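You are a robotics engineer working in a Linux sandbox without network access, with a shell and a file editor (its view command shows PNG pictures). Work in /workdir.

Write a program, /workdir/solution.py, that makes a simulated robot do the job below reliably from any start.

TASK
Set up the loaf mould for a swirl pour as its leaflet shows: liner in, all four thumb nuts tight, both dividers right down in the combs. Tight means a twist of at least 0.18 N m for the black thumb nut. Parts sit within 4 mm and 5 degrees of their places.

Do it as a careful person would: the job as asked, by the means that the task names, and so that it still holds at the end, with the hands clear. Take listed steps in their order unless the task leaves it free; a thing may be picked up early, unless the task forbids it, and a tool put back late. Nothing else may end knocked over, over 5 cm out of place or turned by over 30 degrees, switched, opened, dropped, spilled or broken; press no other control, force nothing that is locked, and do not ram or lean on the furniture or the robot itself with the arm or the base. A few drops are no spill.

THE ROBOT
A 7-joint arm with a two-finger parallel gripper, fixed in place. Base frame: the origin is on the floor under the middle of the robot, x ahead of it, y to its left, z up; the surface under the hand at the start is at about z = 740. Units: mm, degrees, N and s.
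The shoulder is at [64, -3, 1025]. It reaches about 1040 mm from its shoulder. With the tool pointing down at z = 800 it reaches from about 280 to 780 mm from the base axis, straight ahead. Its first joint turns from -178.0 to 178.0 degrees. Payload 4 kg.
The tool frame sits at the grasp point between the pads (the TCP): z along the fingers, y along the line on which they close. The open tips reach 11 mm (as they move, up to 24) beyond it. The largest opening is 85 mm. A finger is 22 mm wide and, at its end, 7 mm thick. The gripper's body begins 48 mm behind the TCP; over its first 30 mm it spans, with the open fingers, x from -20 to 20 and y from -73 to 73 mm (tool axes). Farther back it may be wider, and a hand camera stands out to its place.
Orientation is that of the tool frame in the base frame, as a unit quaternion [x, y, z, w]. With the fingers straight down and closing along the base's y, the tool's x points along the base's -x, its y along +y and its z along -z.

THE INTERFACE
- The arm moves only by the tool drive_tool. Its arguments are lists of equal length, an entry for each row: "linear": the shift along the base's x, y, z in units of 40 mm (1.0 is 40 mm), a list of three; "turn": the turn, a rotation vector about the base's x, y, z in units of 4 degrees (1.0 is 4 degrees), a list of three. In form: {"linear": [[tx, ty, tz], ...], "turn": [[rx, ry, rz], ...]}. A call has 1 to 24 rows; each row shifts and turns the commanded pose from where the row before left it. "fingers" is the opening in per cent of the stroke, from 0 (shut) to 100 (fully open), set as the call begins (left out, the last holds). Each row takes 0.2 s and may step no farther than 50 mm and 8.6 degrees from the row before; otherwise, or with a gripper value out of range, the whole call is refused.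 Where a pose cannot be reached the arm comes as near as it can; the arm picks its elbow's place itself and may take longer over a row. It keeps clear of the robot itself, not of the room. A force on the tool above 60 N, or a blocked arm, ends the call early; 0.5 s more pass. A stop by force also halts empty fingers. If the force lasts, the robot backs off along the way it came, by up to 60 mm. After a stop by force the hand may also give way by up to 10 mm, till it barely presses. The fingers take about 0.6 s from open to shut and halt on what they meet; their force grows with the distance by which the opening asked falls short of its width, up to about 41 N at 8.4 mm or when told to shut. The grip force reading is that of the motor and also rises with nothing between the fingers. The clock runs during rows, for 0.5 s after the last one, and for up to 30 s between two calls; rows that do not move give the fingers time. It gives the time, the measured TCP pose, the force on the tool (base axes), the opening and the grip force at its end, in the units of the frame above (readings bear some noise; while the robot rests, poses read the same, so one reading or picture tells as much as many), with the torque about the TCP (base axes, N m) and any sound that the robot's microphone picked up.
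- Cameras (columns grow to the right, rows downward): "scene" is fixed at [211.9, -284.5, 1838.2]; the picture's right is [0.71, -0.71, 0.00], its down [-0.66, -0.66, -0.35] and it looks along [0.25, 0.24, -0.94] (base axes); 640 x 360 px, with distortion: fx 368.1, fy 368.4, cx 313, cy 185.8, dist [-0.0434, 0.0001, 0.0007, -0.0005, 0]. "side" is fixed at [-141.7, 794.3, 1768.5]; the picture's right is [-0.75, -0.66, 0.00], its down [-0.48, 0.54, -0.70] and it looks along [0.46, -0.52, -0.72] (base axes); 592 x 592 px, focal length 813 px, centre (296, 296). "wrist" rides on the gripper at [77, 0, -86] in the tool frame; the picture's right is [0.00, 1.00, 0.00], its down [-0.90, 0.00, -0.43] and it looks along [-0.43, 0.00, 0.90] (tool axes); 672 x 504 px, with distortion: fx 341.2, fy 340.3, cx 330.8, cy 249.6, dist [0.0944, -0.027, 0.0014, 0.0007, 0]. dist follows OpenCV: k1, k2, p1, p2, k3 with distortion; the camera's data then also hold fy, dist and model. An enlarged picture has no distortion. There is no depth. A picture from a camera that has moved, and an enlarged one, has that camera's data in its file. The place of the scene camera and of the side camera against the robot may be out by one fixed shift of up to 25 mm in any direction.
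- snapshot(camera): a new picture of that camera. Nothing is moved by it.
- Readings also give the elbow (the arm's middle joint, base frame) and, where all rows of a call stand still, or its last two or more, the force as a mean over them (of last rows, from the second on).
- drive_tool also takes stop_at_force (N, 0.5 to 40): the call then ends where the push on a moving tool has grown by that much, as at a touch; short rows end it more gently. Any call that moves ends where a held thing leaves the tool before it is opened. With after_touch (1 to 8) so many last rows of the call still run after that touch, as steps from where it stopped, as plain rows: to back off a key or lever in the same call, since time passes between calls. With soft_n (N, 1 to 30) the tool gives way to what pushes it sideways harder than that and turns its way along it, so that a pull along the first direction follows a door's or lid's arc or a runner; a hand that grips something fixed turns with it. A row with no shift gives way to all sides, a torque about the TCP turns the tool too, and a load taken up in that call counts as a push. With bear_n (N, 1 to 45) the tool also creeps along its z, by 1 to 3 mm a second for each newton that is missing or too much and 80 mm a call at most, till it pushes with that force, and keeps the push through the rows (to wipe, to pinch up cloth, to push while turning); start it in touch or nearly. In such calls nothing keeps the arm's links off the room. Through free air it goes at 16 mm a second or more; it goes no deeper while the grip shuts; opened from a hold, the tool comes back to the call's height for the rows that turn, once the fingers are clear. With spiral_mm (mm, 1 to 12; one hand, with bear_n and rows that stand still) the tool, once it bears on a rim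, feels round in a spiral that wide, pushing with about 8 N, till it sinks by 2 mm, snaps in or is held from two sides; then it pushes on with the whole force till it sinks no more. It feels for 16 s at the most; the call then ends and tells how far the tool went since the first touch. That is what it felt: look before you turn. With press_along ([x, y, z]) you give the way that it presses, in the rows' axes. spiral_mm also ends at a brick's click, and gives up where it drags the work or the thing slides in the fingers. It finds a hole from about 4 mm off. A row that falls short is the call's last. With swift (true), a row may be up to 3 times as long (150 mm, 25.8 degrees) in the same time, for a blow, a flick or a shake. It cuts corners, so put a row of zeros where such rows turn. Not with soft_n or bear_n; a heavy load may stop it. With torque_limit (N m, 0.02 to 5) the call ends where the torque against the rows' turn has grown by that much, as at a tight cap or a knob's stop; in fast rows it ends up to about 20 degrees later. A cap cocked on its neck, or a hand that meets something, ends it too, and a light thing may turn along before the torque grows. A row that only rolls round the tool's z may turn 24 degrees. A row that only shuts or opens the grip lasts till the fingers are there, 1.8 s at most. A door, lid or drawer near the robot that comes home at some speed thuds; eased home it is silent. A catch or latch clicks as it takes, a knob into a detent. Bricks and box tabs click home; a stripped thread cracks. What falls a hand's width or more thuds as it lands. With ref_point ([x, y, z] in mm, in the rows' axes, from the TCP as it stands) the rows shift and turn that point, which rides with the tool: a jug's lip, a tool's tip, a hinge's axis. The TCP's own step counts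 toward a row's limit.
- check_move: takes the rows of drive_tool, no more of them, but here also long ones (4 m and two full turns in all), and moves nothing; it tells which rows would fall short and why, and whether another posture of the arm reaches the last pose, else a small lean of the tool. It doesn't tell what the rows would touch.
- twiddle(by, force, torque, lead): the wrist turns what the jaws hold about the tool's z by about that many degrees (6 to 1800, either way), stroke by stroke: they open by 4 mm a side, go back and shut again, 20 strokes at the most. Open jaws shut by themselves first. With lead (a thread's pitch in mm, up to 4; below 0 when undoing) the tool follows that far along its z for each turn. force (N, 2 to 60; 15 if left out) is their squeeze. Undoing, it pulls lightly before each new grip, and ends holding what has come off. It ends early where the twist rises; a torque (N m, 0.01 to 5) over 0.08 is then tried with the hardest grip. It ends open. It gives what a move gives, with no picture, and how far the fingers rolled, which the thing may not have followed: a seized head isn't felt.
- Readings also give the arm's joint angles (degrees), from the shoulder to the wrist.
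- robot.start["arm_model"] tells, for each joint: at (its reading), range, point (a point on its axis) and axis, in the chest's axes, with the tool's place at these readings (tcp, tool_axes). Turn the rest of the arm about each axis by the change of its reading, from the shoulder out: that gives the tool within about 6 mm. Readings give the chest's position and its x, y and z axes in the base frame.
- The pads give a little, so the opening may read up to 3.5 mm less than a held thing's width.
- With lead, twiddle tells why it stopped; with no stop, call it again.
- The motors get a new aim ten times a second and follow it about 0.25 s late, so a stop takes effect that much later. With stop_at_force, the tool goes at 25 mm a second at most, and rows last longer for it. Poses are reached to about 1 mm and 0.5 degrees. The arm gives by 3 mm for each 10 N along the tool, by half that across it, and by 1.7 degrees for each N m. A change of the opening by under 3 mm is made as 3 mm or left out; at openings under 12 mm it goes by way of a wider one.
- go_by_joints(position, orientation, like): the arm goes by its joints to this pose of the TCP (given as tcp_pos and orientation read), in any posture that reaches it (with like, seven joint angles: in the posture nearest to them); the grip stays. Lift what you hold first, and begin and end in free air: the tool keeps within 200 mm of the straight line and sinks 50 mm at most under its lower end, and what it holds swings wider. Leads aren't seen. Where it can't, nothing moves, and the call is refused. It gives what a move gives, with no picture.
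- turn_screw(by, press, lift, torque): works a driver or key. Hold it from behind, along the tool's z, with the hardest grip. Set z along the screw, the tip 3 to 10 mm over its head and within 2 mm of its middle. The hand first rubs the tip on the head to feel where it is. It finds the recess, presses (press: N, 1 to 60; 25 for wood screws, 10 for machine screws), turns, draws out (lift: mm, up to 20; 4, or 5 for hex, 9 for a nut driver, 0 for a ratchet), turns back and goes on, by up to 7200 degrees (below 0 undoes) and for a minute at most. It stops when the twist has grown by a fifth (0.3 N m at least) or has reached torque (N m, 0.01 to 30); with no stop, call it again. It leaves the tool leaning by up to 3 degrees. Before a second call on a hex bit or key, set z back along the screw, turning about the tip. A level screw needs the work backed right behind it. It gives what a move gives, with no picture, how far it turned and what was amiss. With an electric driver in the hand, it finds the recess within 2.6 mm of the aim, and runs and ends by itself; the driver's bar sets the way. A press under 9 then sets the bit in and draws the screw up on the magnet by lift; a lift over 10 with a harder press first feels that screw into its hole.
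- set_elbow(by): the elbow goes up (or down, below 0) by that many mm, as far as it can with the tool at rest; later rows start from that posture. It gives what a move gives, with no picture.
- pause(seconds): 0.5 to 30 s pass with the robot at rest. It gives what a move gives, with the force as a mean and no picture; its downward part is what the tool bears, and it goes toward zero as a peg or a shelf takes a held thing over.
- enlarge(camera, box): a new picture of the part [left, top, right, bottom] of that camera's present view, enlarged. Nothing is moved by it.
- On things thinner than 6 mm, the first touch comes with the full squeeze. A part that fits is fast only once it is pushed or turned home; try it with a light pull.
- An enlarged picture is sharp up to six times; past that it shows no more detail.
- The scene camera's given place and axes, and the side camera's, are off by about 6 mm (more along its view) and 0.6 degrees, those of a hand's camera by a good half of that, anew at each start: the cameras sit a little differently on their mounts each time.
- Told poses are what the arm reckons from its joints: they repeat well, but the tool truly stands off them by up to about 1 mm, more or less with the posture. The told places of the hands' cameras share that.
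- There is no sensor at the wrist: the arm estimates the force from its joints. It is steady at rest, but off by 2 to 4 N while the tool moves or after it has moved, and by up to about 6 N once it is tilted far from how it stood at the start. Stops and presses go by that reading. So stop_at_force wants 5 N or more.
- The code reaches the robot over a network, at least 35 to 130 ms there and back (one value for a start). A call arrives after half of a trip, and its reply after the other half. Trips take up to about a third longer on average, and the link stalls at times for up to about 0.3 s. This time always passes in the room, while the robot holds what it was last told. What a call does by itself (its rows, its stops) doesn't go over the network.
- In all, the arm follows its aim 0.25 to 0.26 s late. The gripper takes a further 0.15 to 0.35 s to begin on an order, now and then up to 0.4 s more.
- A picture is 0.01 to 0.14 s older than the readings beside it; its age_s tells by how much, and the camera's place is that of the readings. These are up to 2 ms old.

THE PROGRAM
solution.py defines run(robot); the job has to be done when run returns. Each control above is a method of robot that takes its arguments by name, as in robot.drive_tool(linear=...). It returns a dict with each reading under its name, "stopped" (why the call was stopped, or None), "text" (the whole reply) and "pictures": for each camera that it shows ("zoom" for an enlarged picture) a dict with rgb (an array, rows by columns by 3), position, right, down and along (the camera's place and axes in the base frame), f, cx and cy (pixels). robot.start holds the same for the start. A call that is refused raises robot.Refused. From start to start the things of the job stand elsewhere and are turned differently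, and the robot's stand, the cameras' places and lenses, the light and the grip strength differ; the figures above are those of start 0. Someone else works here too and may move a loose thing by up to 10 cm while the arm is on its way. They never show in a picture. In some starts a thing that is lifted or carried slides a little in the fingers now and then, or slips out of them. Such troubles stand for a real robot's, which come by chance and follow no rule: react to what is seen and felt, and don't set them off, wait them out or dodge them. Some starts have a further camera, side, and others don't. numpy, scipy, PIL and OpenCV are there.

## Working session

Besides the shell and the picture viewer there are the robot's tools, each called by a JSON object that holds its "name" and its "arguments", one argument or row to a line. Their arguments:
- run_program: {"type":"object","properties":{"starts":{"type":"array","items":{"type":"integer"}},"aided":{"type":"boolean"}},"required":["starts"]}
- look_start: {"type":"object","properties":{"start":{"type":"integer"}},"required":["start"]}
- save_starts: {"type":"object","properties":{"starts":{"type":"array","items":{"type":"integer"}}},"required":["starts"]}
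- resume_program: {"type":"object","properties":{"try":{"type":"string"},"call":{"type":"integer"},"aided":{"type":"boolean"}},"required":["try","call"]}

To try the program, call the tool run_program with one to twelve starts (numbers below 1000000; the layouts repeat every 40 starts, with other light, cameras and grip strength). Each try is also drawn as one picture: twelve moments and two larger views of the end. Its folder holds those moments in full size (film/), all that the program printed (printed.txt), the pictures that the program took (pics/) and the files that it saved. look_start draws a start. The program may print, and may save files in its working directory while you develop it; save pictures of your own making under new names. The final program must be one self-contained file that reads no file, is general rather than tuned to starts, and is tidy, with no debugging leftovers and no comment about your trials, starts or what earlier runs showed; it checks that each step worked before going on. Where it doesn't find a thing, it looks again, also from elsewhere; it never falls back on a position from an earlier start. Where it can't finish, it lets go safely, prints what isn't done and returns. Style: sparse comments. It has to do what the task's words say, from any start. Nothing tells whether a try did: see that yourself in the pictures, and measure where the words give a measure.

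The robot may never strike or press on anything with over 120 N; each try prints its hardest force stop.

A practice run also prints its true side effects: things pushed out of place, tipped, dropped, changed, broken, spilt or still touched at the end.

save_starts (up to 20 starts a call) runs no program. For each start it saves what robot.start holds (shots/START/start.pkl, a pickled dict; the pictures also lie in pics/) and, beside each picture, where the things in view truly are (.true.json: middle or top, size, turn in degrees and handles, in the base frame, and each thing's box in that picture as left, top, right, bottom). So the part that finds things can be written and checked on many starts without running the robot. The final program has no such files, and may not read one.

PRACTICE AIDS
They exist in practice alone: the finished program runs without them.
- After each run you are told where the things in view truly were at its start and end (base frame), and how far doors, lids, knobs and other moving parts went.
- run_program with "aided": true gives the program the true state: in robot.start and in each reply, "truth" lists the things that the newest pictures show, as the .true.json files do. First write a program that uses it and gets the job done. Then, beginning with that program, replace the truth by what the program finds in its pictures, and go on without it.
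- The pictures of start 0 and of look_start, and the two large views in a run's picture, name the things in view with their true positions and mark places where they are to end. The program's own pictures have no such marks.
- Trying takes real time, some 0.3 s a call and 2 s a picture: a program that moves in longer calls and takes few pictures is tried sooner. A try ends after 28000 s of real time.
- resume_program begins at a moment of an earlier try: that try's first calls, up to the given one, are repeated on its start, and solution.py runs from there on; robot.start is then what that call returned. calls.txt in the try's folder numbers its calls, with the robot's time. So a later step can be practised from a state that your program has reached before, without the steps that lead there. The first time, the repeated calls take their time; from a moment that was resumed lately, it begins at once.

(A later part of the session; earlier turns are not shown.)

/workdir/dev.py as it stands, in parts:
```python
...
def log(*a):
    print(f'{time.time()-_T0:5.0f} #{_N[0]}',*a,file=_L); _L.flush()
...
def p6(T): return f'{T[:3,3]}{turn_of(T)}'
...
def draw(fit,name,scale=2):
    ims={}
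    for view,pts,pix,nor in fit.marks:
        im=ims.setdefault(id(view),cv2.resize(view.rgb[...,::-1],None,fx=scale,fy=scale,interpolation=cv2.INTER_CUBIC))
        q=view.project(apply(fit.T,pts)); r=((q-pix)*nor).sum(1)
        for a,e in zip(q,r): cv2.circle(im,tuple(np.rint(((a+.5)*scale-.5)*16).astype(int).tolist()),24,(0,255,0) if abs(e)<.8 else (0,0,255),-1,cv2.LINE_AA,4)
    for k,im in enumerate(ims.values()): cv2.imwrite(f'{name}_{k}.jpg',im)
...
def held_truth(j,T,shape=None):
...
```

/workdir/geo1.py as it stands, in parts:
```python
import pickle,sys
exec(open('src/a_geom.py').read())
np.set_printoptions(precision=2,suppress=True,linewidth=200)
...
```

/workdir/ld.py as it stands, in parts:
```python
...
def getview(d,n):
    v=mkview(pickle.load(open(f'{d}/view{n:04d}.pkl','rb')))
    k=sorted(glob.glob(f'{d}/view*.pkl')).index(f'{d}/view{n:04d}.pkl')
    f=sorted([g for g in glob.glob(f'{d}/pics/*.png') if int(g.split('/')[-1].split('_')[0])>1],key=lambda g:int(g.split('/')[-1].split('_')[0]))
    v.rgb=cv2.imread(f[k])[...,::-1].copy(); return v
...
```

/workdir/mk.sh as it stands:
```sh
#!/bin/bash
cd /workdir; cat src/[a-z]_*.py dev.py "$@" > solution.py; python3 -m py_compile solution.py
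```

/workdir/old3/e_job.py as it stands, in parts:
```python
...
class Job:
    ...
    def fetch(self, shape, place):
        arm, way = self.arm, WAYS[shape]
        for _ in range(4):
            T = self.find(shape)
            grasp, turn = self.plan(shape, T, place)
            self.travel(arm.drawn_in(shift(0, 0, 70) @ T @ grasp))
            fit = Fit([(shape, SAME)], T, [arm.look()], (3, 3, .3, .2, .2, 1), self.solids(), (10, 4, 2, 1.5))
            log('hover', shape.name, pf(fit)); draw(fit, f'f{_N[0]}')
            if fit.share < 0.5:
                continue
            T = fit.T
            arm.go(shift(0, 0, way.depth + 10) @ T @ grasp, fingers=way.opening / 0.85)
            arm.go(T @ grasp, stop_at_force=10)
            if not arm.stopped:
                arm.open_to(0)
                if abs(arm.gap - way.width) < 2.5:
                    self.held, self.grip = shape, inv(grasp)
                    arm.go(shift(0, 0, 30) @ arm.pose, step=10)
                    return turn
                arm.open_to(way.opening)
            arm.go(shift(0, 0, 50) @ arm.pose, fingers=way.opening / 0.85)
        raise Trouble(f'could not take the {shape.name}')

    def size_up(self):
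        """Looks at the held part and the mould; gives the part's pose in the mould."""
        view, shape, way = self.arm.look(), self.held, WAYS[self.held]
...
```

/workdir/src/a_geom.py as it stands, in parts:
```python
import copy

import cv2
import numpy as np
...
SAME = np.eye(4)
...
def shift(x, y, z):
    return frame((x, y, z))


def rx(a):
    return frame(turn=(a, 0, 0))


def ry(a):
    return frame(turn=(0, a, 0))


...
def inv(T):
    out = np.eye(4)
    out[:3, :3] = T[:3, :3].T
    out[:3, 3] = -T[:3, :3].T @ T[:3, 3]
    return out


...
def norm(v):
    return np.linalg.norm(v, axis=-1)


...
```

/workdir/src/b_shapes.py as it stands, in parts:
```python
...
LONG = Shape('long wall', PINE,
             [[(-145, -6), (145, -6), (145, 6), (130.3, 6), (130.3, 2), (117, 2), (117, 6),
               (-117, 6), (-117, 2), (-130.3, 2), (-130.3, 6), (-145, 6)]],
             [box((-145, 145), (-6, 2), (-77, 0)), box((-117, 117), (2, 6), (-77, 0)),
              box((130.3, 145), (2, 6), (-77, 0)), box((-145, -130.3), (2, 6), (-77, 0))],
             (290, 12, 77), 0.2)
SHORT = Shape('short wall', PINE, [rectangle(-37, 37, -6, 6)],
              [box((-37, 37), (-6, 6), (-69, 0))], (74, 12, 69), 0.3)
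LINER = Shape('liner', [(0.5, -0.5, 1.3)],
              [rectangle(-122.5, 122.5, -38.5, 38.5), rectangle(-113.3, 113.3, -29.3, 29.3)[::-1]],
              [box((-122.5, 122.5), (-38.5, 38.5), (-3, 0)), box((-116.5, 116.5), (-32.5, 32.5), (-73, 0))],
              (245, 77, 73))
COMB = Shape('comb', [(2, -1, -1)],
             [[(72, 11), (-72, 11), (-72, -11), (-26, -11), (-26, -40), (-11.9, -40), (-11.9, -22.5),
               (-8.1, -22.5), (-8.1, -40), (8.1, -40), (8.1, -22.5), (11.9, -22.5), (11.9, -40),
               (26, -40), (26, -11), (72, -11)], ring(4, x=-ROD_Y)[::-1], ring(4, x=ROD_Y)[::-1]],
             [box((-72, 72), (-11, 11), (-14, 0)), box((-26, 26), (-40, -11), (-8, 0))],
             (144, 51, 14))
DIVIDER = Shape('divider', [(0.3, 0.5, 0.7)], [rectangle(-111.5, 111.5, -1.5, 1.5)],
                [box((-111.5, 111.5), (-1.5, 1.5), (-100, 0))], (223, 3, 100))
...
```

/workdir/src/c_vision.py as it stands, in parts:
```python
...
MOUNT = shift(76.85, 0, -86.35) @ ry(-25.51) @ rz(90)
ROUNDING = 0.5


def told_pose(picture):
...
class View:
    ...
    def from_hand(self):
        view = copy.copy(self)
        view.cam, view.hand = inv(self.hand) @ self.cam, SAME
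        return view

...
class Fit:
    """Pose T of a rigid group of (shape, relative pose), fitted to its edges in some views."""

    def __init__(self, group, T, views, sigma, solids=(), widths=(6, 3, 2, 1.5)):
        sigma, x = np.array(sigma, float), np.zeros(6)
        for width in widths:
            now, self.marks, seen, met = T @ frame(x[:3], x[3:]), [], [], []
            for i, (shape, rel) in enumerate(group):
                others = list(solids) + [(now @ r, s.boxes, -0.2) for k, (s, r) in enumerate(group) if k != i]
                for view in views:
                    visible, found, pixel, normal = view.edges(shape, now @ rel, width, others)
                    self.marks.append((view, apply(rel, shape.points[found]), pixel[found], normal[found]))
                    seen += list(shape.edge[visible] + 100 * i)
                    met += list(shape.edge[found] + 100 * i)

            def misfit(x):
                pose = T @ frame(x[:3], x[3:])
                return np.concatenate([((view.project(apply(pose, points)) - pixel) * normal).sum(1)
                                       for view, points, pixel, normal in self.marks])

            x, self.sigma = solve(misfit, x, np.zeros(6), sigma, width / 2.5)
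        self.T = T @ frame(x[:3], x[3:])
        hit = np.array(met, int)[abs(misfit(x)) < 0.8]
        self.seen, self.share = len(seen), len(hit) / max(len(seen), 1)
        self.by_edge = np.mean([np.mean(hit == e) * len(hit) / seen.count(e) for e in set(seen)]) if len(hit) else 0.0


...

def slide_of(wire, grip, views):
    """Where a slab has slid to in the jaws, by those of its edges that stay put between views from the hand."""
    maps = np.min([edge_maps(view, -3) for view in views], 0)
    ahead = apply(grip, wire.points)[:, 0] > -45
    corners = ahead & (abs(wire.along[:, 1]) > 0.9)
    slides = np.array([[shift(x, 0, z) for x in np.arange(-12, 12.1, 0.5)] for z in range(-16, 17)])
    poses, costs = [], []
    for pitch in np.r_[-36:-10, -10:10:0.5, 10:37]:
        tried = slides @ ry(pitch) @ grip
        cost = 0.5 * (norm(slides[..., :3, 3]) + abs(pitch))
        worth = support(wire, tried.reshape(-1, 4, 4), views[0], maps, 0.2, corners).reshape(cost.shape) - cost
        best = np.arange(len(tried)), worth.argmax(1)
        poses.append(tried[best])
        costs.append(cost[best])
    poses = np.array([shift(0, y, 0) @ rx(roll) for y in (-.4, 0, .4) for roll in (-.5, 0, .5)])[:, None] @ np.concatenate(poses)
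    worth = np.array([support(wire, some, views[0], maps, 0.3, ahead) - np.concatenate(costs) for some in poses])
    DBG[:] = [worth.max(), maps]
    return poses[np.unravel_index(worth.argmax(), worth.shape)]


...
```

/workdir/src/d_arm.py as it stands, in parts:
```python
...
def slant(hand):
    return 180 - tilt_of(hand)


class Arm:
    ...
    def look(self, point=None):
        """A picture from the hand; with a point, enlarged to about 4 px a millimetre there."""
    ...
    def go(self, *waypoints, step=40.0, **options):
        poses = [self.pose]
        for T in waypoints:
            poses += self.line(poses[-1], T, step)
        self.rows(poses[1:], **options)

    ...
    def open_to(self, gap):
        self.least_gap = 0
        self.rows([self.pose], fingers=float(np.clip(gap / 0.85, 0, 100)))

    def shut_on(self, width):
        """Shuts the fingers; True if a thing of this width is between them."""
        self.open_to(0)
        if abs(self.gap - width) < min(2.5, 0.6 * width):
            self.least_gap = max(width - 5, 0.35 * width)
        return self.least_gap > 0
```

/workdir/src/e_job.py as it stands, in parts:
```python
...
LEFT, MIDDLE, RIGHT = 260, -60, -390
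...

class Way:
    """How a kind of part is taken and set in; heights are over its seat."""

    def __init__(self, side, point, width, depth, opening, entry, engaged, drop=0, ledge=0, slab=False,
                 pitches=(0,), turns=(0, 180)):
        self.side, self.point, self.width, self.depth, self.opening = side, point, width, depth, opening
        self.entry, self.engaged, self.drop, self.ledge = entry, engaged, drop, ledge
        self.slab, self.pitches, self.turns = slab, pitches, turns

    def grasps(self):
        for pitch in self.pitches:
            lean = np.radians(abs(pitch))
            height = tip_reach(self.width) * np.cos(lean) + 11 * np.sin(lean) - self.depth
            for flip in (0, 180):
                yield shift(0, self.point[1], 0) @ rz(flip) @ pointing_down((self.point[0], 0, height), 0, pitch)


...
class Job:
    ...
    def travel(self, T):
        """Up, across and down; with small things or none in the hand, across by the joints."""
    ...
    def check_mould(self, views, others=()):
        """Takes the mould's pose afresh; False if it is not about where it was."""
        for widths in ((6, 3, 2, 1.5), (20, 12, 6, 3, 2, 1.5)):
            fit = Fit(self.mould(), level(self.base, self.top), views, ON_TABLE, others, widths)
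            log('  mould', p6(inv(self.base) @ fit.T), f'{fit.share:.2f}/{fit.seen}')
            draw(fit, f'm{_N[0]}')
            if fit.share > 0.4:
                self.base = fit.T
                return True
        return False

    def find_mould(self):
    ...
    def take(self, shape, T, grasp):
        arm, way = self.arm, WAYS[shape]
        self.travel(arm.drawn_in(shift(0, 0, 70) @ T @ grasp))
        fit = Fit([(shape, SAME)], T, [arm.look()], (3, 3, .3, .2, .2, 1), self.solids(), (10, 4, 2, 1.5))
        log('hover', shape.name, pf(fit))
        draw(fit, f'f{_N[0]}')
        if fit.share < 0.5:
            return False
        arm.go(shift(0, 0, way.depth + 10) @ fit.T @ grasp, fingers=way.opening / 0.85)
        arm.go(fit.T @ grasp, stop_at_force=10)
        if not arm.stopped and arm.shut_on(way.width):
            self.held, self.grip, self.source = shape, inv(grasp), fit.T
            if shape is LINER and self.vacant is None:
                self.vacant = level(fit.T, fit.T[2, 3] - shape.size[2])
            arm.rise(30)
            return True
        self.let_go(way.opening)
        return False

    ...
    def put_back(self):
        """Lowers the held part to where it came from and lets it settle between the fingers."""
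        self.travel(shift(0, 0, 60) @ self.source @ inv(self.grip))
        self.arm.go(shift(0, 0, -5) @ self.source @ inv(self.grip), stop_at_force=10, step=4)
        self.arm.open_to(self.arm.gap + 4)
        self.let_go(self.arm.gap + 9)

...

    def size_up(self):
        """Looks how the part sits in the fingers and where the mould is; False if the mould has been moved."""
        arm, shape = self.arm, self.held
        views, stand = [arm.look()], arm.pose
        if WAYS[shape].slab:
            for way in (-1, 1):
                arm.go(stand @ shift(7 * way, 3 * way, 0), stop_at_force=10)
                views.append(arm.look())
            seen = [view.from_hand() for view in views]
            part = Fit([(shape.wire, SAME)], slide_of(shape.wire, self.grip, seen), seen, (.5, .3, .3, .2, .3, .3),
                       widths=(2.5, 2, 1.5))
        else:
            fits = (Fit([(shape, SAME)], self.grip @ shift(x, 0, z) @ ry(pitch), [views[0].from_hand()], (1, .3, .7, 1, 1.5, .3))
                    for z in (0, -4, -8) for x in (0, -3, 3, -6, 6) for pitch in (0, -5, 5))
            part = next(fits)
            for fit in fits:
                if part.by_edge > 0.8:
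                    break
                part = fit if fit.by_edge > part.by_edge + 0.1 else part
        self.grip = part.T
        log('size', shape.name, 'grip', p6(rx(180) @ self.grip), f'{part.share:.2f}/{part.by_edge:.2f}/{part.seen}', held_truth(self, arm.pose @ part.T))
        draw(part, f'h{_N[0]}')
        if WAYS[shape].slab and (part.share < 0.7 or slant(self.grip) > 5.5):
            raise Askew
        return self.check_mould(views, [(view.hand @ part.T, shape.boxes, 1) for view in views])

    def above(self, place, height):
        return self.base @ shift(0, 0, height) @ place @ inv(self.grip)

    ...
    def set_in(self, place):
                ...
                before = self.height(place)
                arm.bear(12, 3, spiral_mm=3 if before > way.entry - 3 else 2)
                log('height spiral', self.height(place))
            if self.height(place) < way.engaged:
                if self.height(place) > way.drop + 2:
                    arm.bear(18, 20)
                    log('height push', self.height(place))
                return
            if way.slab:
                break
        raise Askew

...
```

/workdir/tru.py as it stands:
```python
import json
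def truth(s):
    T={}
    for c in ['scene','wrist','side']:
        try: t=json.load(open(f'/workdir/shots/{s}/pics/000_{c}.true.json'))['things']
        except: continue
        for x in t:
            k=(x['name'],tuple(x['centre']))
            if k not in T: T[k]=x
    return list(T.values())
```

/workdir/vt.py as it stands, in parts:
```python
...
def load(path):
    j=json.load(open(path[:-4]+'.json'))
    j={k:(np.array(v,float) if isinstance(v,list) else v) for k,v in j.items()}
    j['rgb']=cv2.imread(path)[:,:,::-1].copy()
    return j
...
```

```bash
cd /workdir && sed -n '/^WAYS/,/^class Job/p;/def size_up/,/def above/p;/def set_in/,/def examine/p' runs/028_start3/solution.py; grep -h "size long" runs/028*/log.txt | sed 's/^ *[0-9]* //' | cut -c1-150 | head -40
```

```text
WAYS = {LONG: Way(LEFT, (45, 0), 12, 20, 24, entry=8, engaged=5.5, ledge=22, slab=True, turns=(0,)),
        SHORT: Way(LEFT, (0, 0), 12, 20, 24, entry=69, engaged=62, slab=True),
        LINER: Way(RIGHT, (30, 33.9), 9.2, 11, 24, entry=69, engaged=62, drop=9),
        COMB: Way(RIGHT, (0, -14.5), 51, 11, 66, entry=28, engaged=2, turns=(0,),
                  pitches=(0, -10, 10, -20, 20, -30, 30, 40, 48)),
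        DIVIDER: Way(LEFT, (45, 0), 3, 15, 16, entry=80, engaged=4, ledge=10, slab=True)}


class Job:
    def size_up(self, levelled=False):
        """Looks how the part sits in the fingers and where the mould is; False if the mould has been moved."""
        view, slab = self.arm.look(), WAYS[self.held].slab
        shape = self.held.with_foot() if slab else self.held
        sigma = (1, .3, .1 if levelled else .7, .1, .05, .3) if slab else (1, .3, .7, 1, 1.5, .3)
        slides = [(x, z, pitch) for x in np.arange(-6, 6.1, 1.2 if slab else 3)
                  for z in ((0,) if levelled else (0, -2.5, -5, -8)) for pitch in ((0,) if slab else (0, -5, 5))]
        part = None
        for x, z, pitch in sorted(slides, key=lambda slide: norm(np.array(slide))):
            fit = Fit([(shape, SAME)], view.hand @ self.grip @ shift(x, 0, z) @ ry(pitch), [view], sigma,
                      widths=(2.5, 2, 1.5) if slab else (6, 3, 2, 1.5))
            if part is None or fit.by_edge > part.by_edge + 0.1:
                part = fit
            if part.by_edge > 0.8:
                break
        self.grip = inv(view.hand) @ part.T
        log('size', shape.name, 'grip', p6(rx(180) @ self.grip), f'{part.share:.2f}/{part.by_edge:.2f}/{part.seen}', held_truth(self, part.T))
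        draw(part, f'h{_N[0]}')
        return self.check_mould([view], [(part.T, shape.boxes, 1)])

    def above(self, place, height):
    def set_in(self, place):
        arm, way = self.arm, WAYS[self.held]
        over_rods = ROD_TOP + 20 + self.held.size[2] - place[2, 3]
        for _ in range(7):
            self.travel(self.above(place, max(way.entry + 45, over_rods)))
            if not self.size_up():
                self.find_mould()
                continue
            if way.ledge:
                self.level_off(place)
            arm.go(self.above(place, way.entry + 6), stop_at_force=12)
            if not self.size_up(way.ledge > 0):
                continue
            log('REL', p6(inv(self.base @ place) @ arm.pose @ self.grip))
            if self.held is DIVIDER:
                self.hook_in(place)
            else:
                arm.go(self.above(place, way.entry + 4))
            if not arm.stopped:
                arm.go(self.above(place, way.drop or -2), stop_at_force=8, step=4)
            log('height', self.height(place))
            before = np.inf
            while self.held is not DIVIDER and way.engaged < self.height(place) < before - 2:
                before = self.height(place)
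                arm.bear(12, 3, spiral_mm=3 if before > way.entry - 3 else 2)
                log('height spiral', self.height(place))
            if self.height(place) < way.engaged:
                if self.height(place) > way.drop + 2:
                    arm.bear(18, 20)
                    log('height push', self.height(place))
                return
        raise Trouble(f'the {self.held.name} does not go in')

    def examine(self, shape, place):
#47 size long wall grip [-45.95  -0.02  -4.63][-0.    0.01 -0.19] 0.95/0.88/37 TRUTH [-0.1  0.3  0.3] tilt 1/0.3 yaw 87.0
#54 size long wall grip [-45.97  -0.11  -4.57][-0.    0.08 -0.09] 1.00/1.00/37 TRUTH [-0.   0.8 -0.7] tilt 0/0.5 yaw 87.0
#82 size long wall grip [-45.44  -0.28  -4.32][-0.    0.   -0.27] 0.87/0.83/38 TRUTH [-0.1 -0.4  0.1] tilt 0/0.2 yaw -92.0
#89 size long wall grip [-45.66  -0.28  -4.05][-0.   -0.   -0.11] 0.89/0.77/38 TRUTH [ 0.4 -0.5 -0. ] tilt 0/0.2 yaw -92.0
#51 size long wall grip [-47.19  -0.24  -4.11][ 0.   -0.    0.05] 0.95/0.75/38 TRUTH [ 2.5  1.1 -3.8] tilt 5/0.1 yaw 91.0
#58 size long wall grip [-46.11  -0.3   -6.69][ 0.   -0.41 -0.05] 0.89/0.75/38 TRUTH [0.1 1.  1.6] tilt 0/0.3 yaw 90.0
#86 size long wall grip [-45.4   -0.32  -6.71][-0.    0.   -0.21] 0.90/0.84/41 TRUTH [-0.8 -0.5  3.4] tilt 0/0.3 yaw -89.0
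#93 size long wall grip [-45.68  -0.43  -4.92][-0.   -0.25 -0.02] 0.90/0.75/39 TRUTH [-0.8 -0.1  1.9] tilt 0/0.2 yaw -90.0
#47 size long wall grip [-45.14   0.23  -4.45][0.   0.   0.11] 1.00/1.00/34 TRUTH [ 0.5 -0.3  0.5] tilt 0/0.2 yaw 91.0
#54 size long wall grip [-45.22   0.13  -3.92][0.   0.01 0.09] 1.00/1.00/37 TRUTH [0.6 0.1 0.4] tilt 0/0.1 yaw 90.0
#82 size long wall grip [-46.72  -0.06  -4.14][ 0.   -0.01 -0.07] 0.92/0.90/37 TRUTH [ 1.6 -0.5 -0.9] tilt 0/0.1 yaw -89.0
#89 size long wall grip [-42.15   0.    -4.6 ][0.   0.07 0.07] 0.89/0.77/35 TRUTH [-2.8 -0.7  0.2] tilt 0/0.1 yaw -89.0
#112 size long wall grip [-44.96  -0.02  -4.26][ 0.    0.   -0.05] 0.86/0.74/37 TRUTH [ 0.1 -1.  -0.9] tilt 0/0.0 yaw -89.0
#119 size long wall grip [-45.82   0.04  -5.07][ 0.   -0.08  0.09] 0.89/0.83/37 TRUTH [ 1.6 -0.6 -0.8] tilt 0/0.2 yaw -89.0
#43 size long wall grip [-46.35   0.25  -4.17][0.   0.   0.17] 1.00/1.00/32 TRUTH [ 0.7  0.3 -2. ] tilt 2/0.3 yaw 81.0
#50 size long wall grip [-46.07   0.25  -5.09][ 0.   -0.35  0.04] 1.00/1.00/31 TRUTH [0.1 0.5 0.9] tilt 0/0.3 yaw 81.0
#78 size long wall grip [-45.61  -0.08  -4.35][-0.    0.   -0.01] 0.85/0.71/34 TRUTH [ 0.5 -0.6  0.8] tilt 1/0.3 yaw -99.0
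#85 size long wall grip [-45.61   0.14  -4.09][-0.   -0.34  0.05] 0.91/0.71/34 TRUTH [ 0.3 -1.1  1. ] tilt 0/0.2 yaw -98.0
#46 size long wall grip [-45.8    0.14  -4.53][-0.    0.01  0.09] 0.89/0.75/37 TRUTH [-0.6 -0.1  0.2] tilt 1/0.2 yaw 93.0
#53 size long wall grip [-45.87   0.09  -4.79][-0.    0.08  0.05] 0.97/0.94/37 TRUTH [-0.4  0.5 -0.2] tilt 0/0.2 yaw 92.0
#81 size long wall grip [-45.6    0.04  -4.08][-0.    0.   -0.19] 0.79/0.78/38 TRUTH [ 0.1  0.  -0.6] tilt 1/0.1 yaw -88.0
#88 size long wall grip [-45.5    0.14  -3.98][ 0.    0.33 -0.05] 0.97/0.99/36 TRUTH [ 0.5 -0.1 -0.7] tilt 0/0.2 yaw -88.0
#50 size long wall grip [-44.57   0.15  -4.09][ 0.   -0.    0.08] 0.86/0.74/37 TRUTH [ 2.6  0.4 -4. ] tilt 3/0.4 yaw 89.0
#57 size long wall grip [-44.26   0.17  -6.44][ 0.   -0.4   0.01] 0.89/0.81/37 TRUTH [ 1.3 -0.5  0.7] tilt 0/0.2 yaw 89.0
#85 size long wall grip [-45.22   0.17  -6.41][   0.01    0.   -179.89] 0.90/0.85/39 TRUTH [-1.2 -0.1  2.1] tilt 0/0.3 yaw -90.0
#92 size long wall grip [-45.49   0.05  -5.03][ -0.51  -0.   179.97] 0.90/0.83/39 TRUTH [-0.9 -0.2  1. ] tilt 0/0.1 yaw -91.0
#47 size long wall grip [-45.34   0.04  -4.63][-0.    0.01  0.03] 0.97/0.96/36 TRUTH [1.  0.7 0.1] tilt 0/0.3 yaw 94.0
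#54 size long wall grip [-45.29  -0.04  -4.98][-0.   -0.08  0.1 ] 1.00/1.00/36 TRUTH [0.8 0.5 0.5] tilt 0/0.3 yaw 94.0
#98 size long wall grip [-44.75  -0.    -6.7 ][-0.    0.   -0.22] 0.86/0.89/36 TRUTH [-0.1 -0.5  2.3] tilt 0/0.2 yaw -86.0
#105 size long wall grip [-44.86   0.07  -4.29][-0.  0.  0.] 0.86/0.88/37 TRUTH [-0.1 -0.9  0.5] tilt 0/0.4 yaw -85.0
#43 size long wall grip [-45.43   0.26  -4.18][ 0.   -0.    0.07] 0.92/0.88/39 TRUTH [ 0.8 -0.9  0.1] tilt 0/0.2 yaw 90.0
#50 size long wall grip [-45.49   0.21  -3.74][ 0.   -0.16  0.04] 1.00/1.00/40 TRUTH [ 0.5  0.  -0.3] tilt 0/0.2 yaw 90.0
#78 size long wall grip [-44.79   0.02  -4.44][-0.    0.   -0.14] 0.87/0.84/39 TRUTH [ 1.1  0.4 -0.1] tilt 1/0.5 yaw -90.0
#85 size long wall grip [-44.7    0.02  -4.68][-0. -0. -0.] 0.95/0.92/39 TRUTH [1.4 0.2 0.8] tilt 0/0.2 yaw -90.0
```

```bash
cd /workdir && python3 - <<'E'
from tru import truth
for x in truth(21): print({k:v for k,v in x.items() if k!='box'})
E
cat mont.py; python3 - <<'E'
exec(open('/workdir/ld.py').read())
ims=[]
for f in ['runs/030_start78/drop0161.pkl','runs/030_start64/drop0173.pkl','runs/030_start68/drop0059.pkl','runs/030_start61/drop0092.pkl']:
    d=pickle.load(open(f,'rb')); 
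    ims.append(getview(os.path.dirname(f),d['views'][3 if 'drop0092' not in f else 1]).rgb[...,::-1])
cv2.imwrite('v/a.png',np.vstack([np.hstack(ims[:2]),np.hstack(ims[2:])]))
E
```

```text
{'name': 'grooved mould base', 'centre': [457.0, -34.0, 798.0], 'size': [330.0, 150.0, 117.0], 'yaw': -87.0, 'tilt': 0, 'foot_top_z': [740.0, 857.0]}
{'name': 'purple mould liner', 'centre': [461.0, -278.0, 787.0], 'size': [77.0, 245.0, 73.0], 'yaw': -87.0, 'tilt': 0, 'foot_top_z': [751.0, 824.0]}
{'name': 'long mould wall', 'centre': [515.0, 402.0, 789.0], 'size': [290.0, 12.0, 77.0], 'yaw': -7.0, 'tilt': 0, 'foot_top_z': [751.0, 828.0]}
{'name': 'short mould wall', 'centre': [427.0, 218.0, 785.0], 'size': [12.0, 74.0, 69.0], 'yaw': -97.0, 'tilt': 0, 'foot_top_z': [751.0, 820.0]}
{'name': 'red comb clamp', 'centre': [384.0, -379.0, 758.0], 'size': [51.0, 144.0, 14.0], 'yaw': -87.0, 'tilt': 0, 'foot_top_z': [751.0, 765.0]}
{'name': 'swirl divider', 'centre': [503.0, 307.0, 801.0], 'size': [223.0, 3.0, 100.0], 'yaw': -7.0, 'tilt': 2, 'foot_top_z': [751.0, 851.0]}
{'name': 'long mould wall', 'centre': [509.0, 352.0, 789.0], 'size': [290.0, 12.0, 77.0], 'yaw': -7.0, 'tilt': 0, 'foot_top_z': [751.0, 828.0]}
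{'name': 'short mould wall', 'centre': [556.0, 203.0, 785.0], 'size': [12.0, 74.0, 69.0], 'yaw': -97.0, 'tilt': 0, 'foot_top_z': [751.0, 820.0]}
{'name': 'red comb clamp', 'centre': [549.0, -371.0, 758.0], 'size': [51.0, 144.0, 14.0], 'yaw': -87.0, 'tilt': 0, 'foot_top_z': [751.0, 765.0]}
{'name': 'swirl divider', 'centre': [498.0, 262.0, 801.0], 'size': [223.0, 3.0, 100.0], 'yaw': -7.0, 'tilt': 2, 'foot_top_z': [751.0, 851.0]}
{'name': 'black thumb nut', 'centre': [383.0, -513.0, 747.0], 'size': [28.0, 28.0, 15.0], 'yaw': 29.0, 'tilt': 180, 'foot_top_z': [740.0, 755.0]}
{'name': 'black thumb nut', 'centre': [443.0, -477.0, 758.0], 'size': [28.0, 28.0, 15.0], 'yaw': -158.0, 'tilt': 0, 'foot_top_z': [751.0, 766.0]}
{'name': 'black thumb nut', 'centre': [509.0, -437.0, 758.0], 'size': [28.0, 28.0, 15.0], 'yaw': -87.0, 'tilt': 0, 'foot_top_z': [751.0, 766.0]}
{'name': 'black thumb nut', 'centre': [591.0, -493.0, 753.0], 'size': [28.0, 28.0, 15.0], 'yaw': 1.0, 'tilt': 90, 'foot_top_z': [735.0, 771.0]}
{'name': 'slotted parts board', 'centre': [503.0, 305.0, 753.0], 'size': [250.0, 320.0, 27.0], 'yaw': -97.0, 'tilt': 0, 'foot_top_z': [740.0, 767.0]}
{'name': 'loaf mould leaflet', 'centre': [791.0, 190.0, 873.0], 'size': [420.0, 193.0, 265.0], 'yaw': -90.0, 'tilt': 0, 'foot_top_z': [740.0, 1005.0]}
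import sys, cv2, numpy as np
def mont(files, cols, out, scale=1.0, labels=None):
    ims=[cv2.imread(f) if isinstance(f,str) else f for f in files]
    h=max(i.shape[0] for i in ims); w=max(i.shape[1] for i in ims)
    rows=(len(ims)+cols-1)//cols
    M=np.zeros((rows*h,cols*w,3),np.uint8)
    for k,i in enumerate(ims):
        i=i.copy()
        if labels: cv2.putText(i,str(labels[k]),(5,20),0,0.6,(0,255,0),2)
        M[k//cols*h:k//cols*h+i.shape[0],k%cols*w:k%cols*w+i.shape[1]]=i
    if scale!=1: M=cv2.resize(M,None,fx=scale,fy=scale,interpolation=cv2.INTER_AREA if scale<1 else cv2.INTER_CUBIC)
    cv2.imwrite(out,M)
if __name__=='__main__':
    mont(sys.argv[4:],int(sys.argv[2]),sys.argv[1],float(sys.argv[3]),[f.split('/')[-1][:-4] for f in sys.argv[4:]])
```

View /workdir/v/a.png

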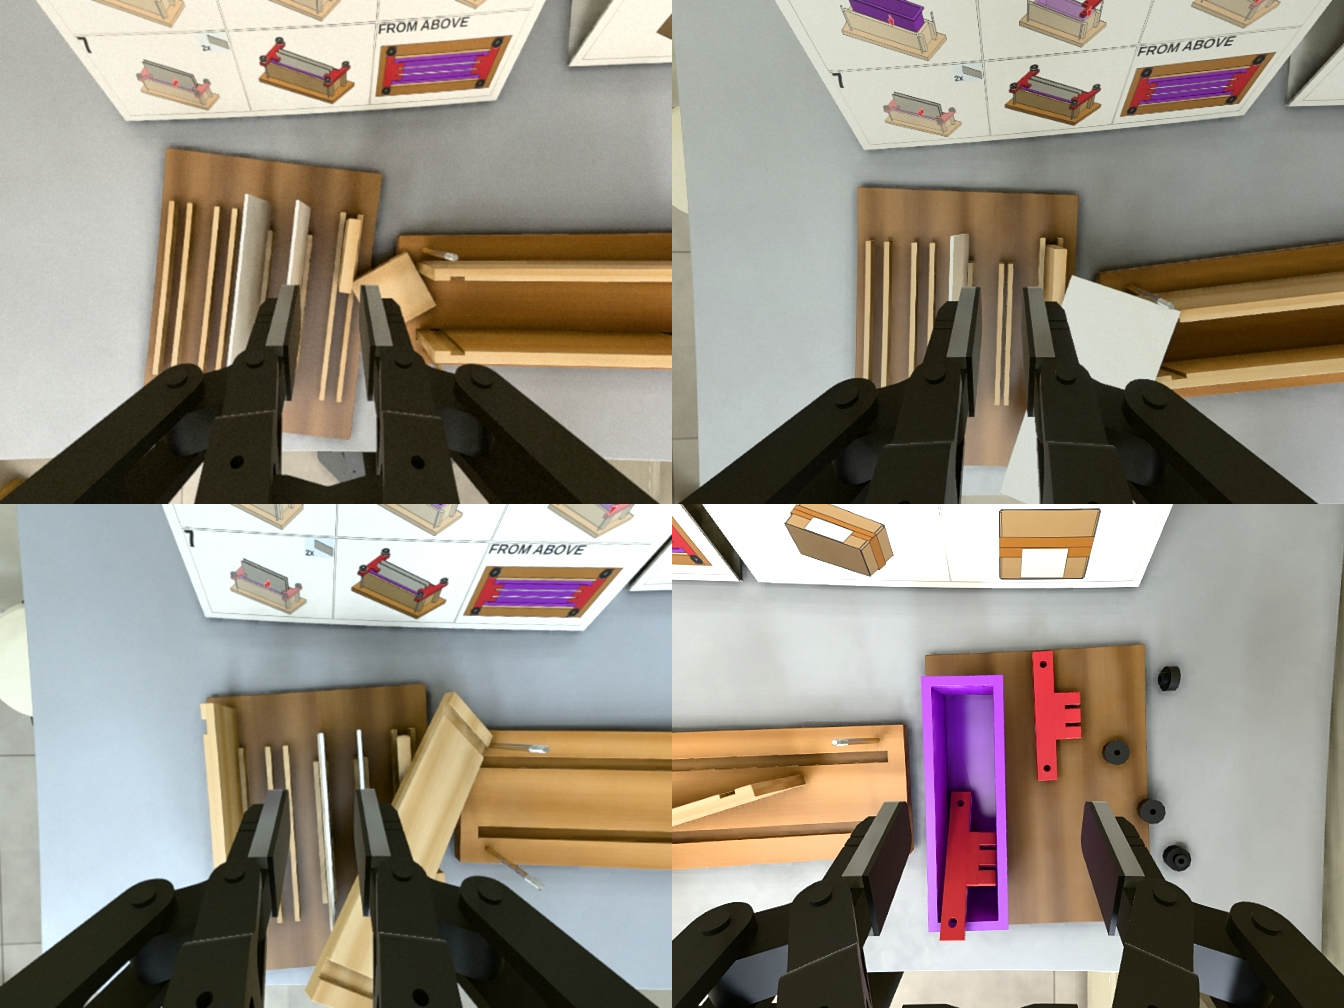

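```bash
cd /workdir && cp -r src old5 && python3 - <<'E'
import re
s=open('src/e_job.py').read()
s=s.replace("""        arm.go(shift(0, 0, way.depth + 10) @ fit.T @ grasp, fingers=way.opening / 0.85)
        arm.go(fit.T @ grasp, stop_at_force=10)
        if not arm.stopped and arm.shut_on(way.width):
            self.held, self.grip, self.source = shape, inv(grasp), fit.T
""","""        arm.open_to(way.opening)
        arm.go(shift(0, 0, way.depth + 10) @ fit.T @ grasp)
        arm.go(fit.T @ grasp, stop_at_force=10)
        if not arm.stopped and arm.shut_on(way.width):
            self.held, self.grip, self.source = shape, inv(grasp), arm.pose
""")
s=s.replace("""        self.travel(shift(0, 0, 60) @ self.source @ inv(self.grip))
        self.arm.go(shift(0, 0, -5) @ self.source @ inv(self.grip), stop_at_force=10, step=4)
""","""        self.travel(shift(0, 0, 60) @ self.source)
        self.arm.go(shift(0, 0, -5) @ self.source, stop_at_force=10, step=4)
""")
a=s.index("    def size_up(self):"); b=s.index("    def above(self")
s=s[:a]+'''    def size_up(self):
        """Looks how the part sits in the fingers and where the mould is; False if the mould has been moved."""
        arm, shape, way = self.arm, self.held, WAYS[self.held]
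        views, stand = [arm.look()], arm.pose
        if shape in (SHORT, DIVIDER):
            for side in (-1, 1):
                arm.go(stand @ shift(7 * side, 3 * side, 0), stop_at_force=10)
                views.append(arm.look())
            seen = [view.from_hand() for view in views]
            slid = slide_of(shape.wire, self.grip, seen, way.slides)
            part = Fit([(shape.wire, SAME)], slid, seen, (.5, .1, .2, .1, .2, .3), widths=(2.5, 2, 1.5))
        else:
            sigma, widths = ((1, .3, .1, .1, .05, .3), (2.5, 2, 1.5)) if way.ledge else ((1, .3, .7, 1, 1.5, .3), WIDTHS)
            fits = (Fit([(shape, SAME)], self.grip @ shift(x, 0, z) @ ry(pitch), [views[0].from_hand()], sigma, (), widths)
                    for x, z, pitch in sorted(itertools.product(*way.slides), key=norm))
            part = next(fits)
            for fit in fits:
                if part.by_edge > 0.8:
                    break
                part = fit if fit.by_edge > part.by_edge + 0.1 else part
        self.grip = part.T
        log('size', shape.name, 'grip', p6(rx(180) @ self.grip), f'{part.share:.2f}/{part.by_edge:.2f}/{part.seen}', held_truth(self, arm.pose @ part.T))
        draw(part, f'h{_N[0]}')
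        if shape in (SHORT, DIVIDER) and (part.share < 0.6 or slant(self.grip) > 15):
            raise Askew
        return self.check_mould(views, [(view.hand @ part.T, shape.boxes, 1) for view in views])

'''+s[b:]
s=s.replace("""            if not self.size_up():
                self.find_mould()
                continue
            if way.ledge:
""","""            if not (self.check_mould([arm.look()], [(arm.pose @ self.grip, self.held.boxes, 4)]) if way.ledge else self.size_up()):
                self.find_mould()
                continue
            if way.ledge:
""")
s=s.replace("            if way.slab:\n                break\n","            if self.held in (SHORT, LONG):\n                break\n")
a=s.index("class Way:"); b=s.index("    def grasps(self)")
s=s[:a]+'''class Way:
    """How a kind of part is taken and set in: heights are over its seat, slides (x, z, pitch) within the jaws."""

    def __init__(self, side, point, width, depth, opening, entry, engaged, slides, drop=0, ledge=0,
                 pitches=(0,), turns=(0, 180)):
        self.side, self.point, self.width, self.depth, self.opening = side, point, width, depth, opening
        self.entry, self.engaged, self.drop, self.ledge = entry, engaged, drop, ledge
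        self.slides, self.pitches, self.turns = slides, pitches, turns

'''+s[b:]
a=s.index("WAYS = {"); b=s.index("class Job:")
s=s[:a]+'''ROUGH = ((0, -3, 3, -6, 6), (0, -4, -8), (0, -5, 5))
WAYS = {LONG: Way(LEFT, (45, 0), 12, 20, 24, 8, 5.5, (np.arange(-8.4, 8.5, 1.2), [0], [0]), ledge=22, turns=(0,)),
        SHORT: Way(LEFT, (-5, 0), 12, 20, 24, 69, 62,
                   (np.arange(-12, 12.1, 0.5), range(-16, 17), np.r_[-24:-10, -10:10:0.5, 10:25])),
        LINER: Way(RIGHT, (30, 33.9), 9.2, 11, 24, 69, 62, ROUGH, drop=9),
        COMB: Way(RIGHT, (0, -14.5), 51, 11, 66, 28, 2, ROUGH, turns=(0,), pitches=(0, -10, 10, -20, 20, -30, 30, 40, 48)),
        DIVIDER: Way(LEFT, (45, 0), 3, 15, 16, 80, 8, (np.arange(-12, 12.1, 0.5), range(-2, 3), np.arange(-2, 2.1, 0.5)), ledge=10)}


'''+s[b:]
s=s.replace("for widths in ((6, 3, 2, 1.5), (20, 12, 6, 3, 2, 1.5)):","for widths in (WIDTHS, (20, 12) + WIDTHS):")
open('src/e_job.py','w').write(s)
s=open('src/c_vision.py').read()
s=s.replace("ROUNDING = 0.5\n","ROUNDING = 0.5\nWIDTHS = (6, 3, 2, 1.5)\n").replace("solids=(), widths=(6, 3, 2, 1.5)):","solids=(), widths=WIDTHS):")
s=s.replace("def slide_of(wire, grip, views):","def slide_of(wire, grip, views, slides):")
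s=s.replace("""    slides = np.array([[shift(x, 0, z) for x in np.arange(-12, 12.1, 0.5)] for z in range(-16, 17)])
    poses, costs = [], []
    for pitch in np.r_[-36:-10, -10:10:0.5, 10:37]:
        tried = slides @ ry(pitch) @ grip
        cost = 0.5 * (norm(slides[..., :3, 3]) + abs(pitch))
""","""    shifts = np.array([[shift(x, 0, z) for x in slides[0]] for z in slides[1]])
    poses, costs = [], []
    for pitch in slides[2]:
        tried = shifts @ ry(pitch) @ grip
        cost = 0.5 * (norm(shifts[..., :3, 3]) + abs(pitch))
""")
open('src/c_vision.py','w').write(s)
s=open('src/a_geom.py').read()
s=s.replace("import copy\n","import copy\nimport itertools\n")
open('src/a_geom.py','w').write(s)
E
grep -n "slab" src/*.py; sed -n '/def level_off/,/def hook_in/p' src/e_job.py; ./mk.sh && echo ok
```

```text
src/c_vision.py:254:    """Where a slab has slid to in the jaws, by those of its edges that stay put between views from the hand."""
src/e_job.py:236:        """Rests the held slab on the ledge beside its slot, which undoes any sag and tells how low it hangs."""
    def level_off(self, place):
        """Rests the held slab on the ledge beside its slot, which undoes any sag and tells how low it hangs."""
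        arm, way = self.arm, WAYS[self.held]
        ledge = shift(0, -np.sign(place[1, 3]) * way.ledge, 0) @ place
        arm.go(self.above(ledge, self.height(place)))
        arm.go(self.above(ledge, way.entry - 10), stop_at_force=8, step=4)
        log('ledge', self.height(place) - way.entry)
        if arm.stopped:
            part = arm.pose @ self.grip
            part = part @ ry(np.degrees(np.arcsin(part[2, 0])))
            self.grip = inv(arm.pose) @ shift(0, 0, way.entry - self.height(place)) @ part
        arm.go(self.above(ledge, way.entry + 6))

    def hook_in(self, place):
ok
```

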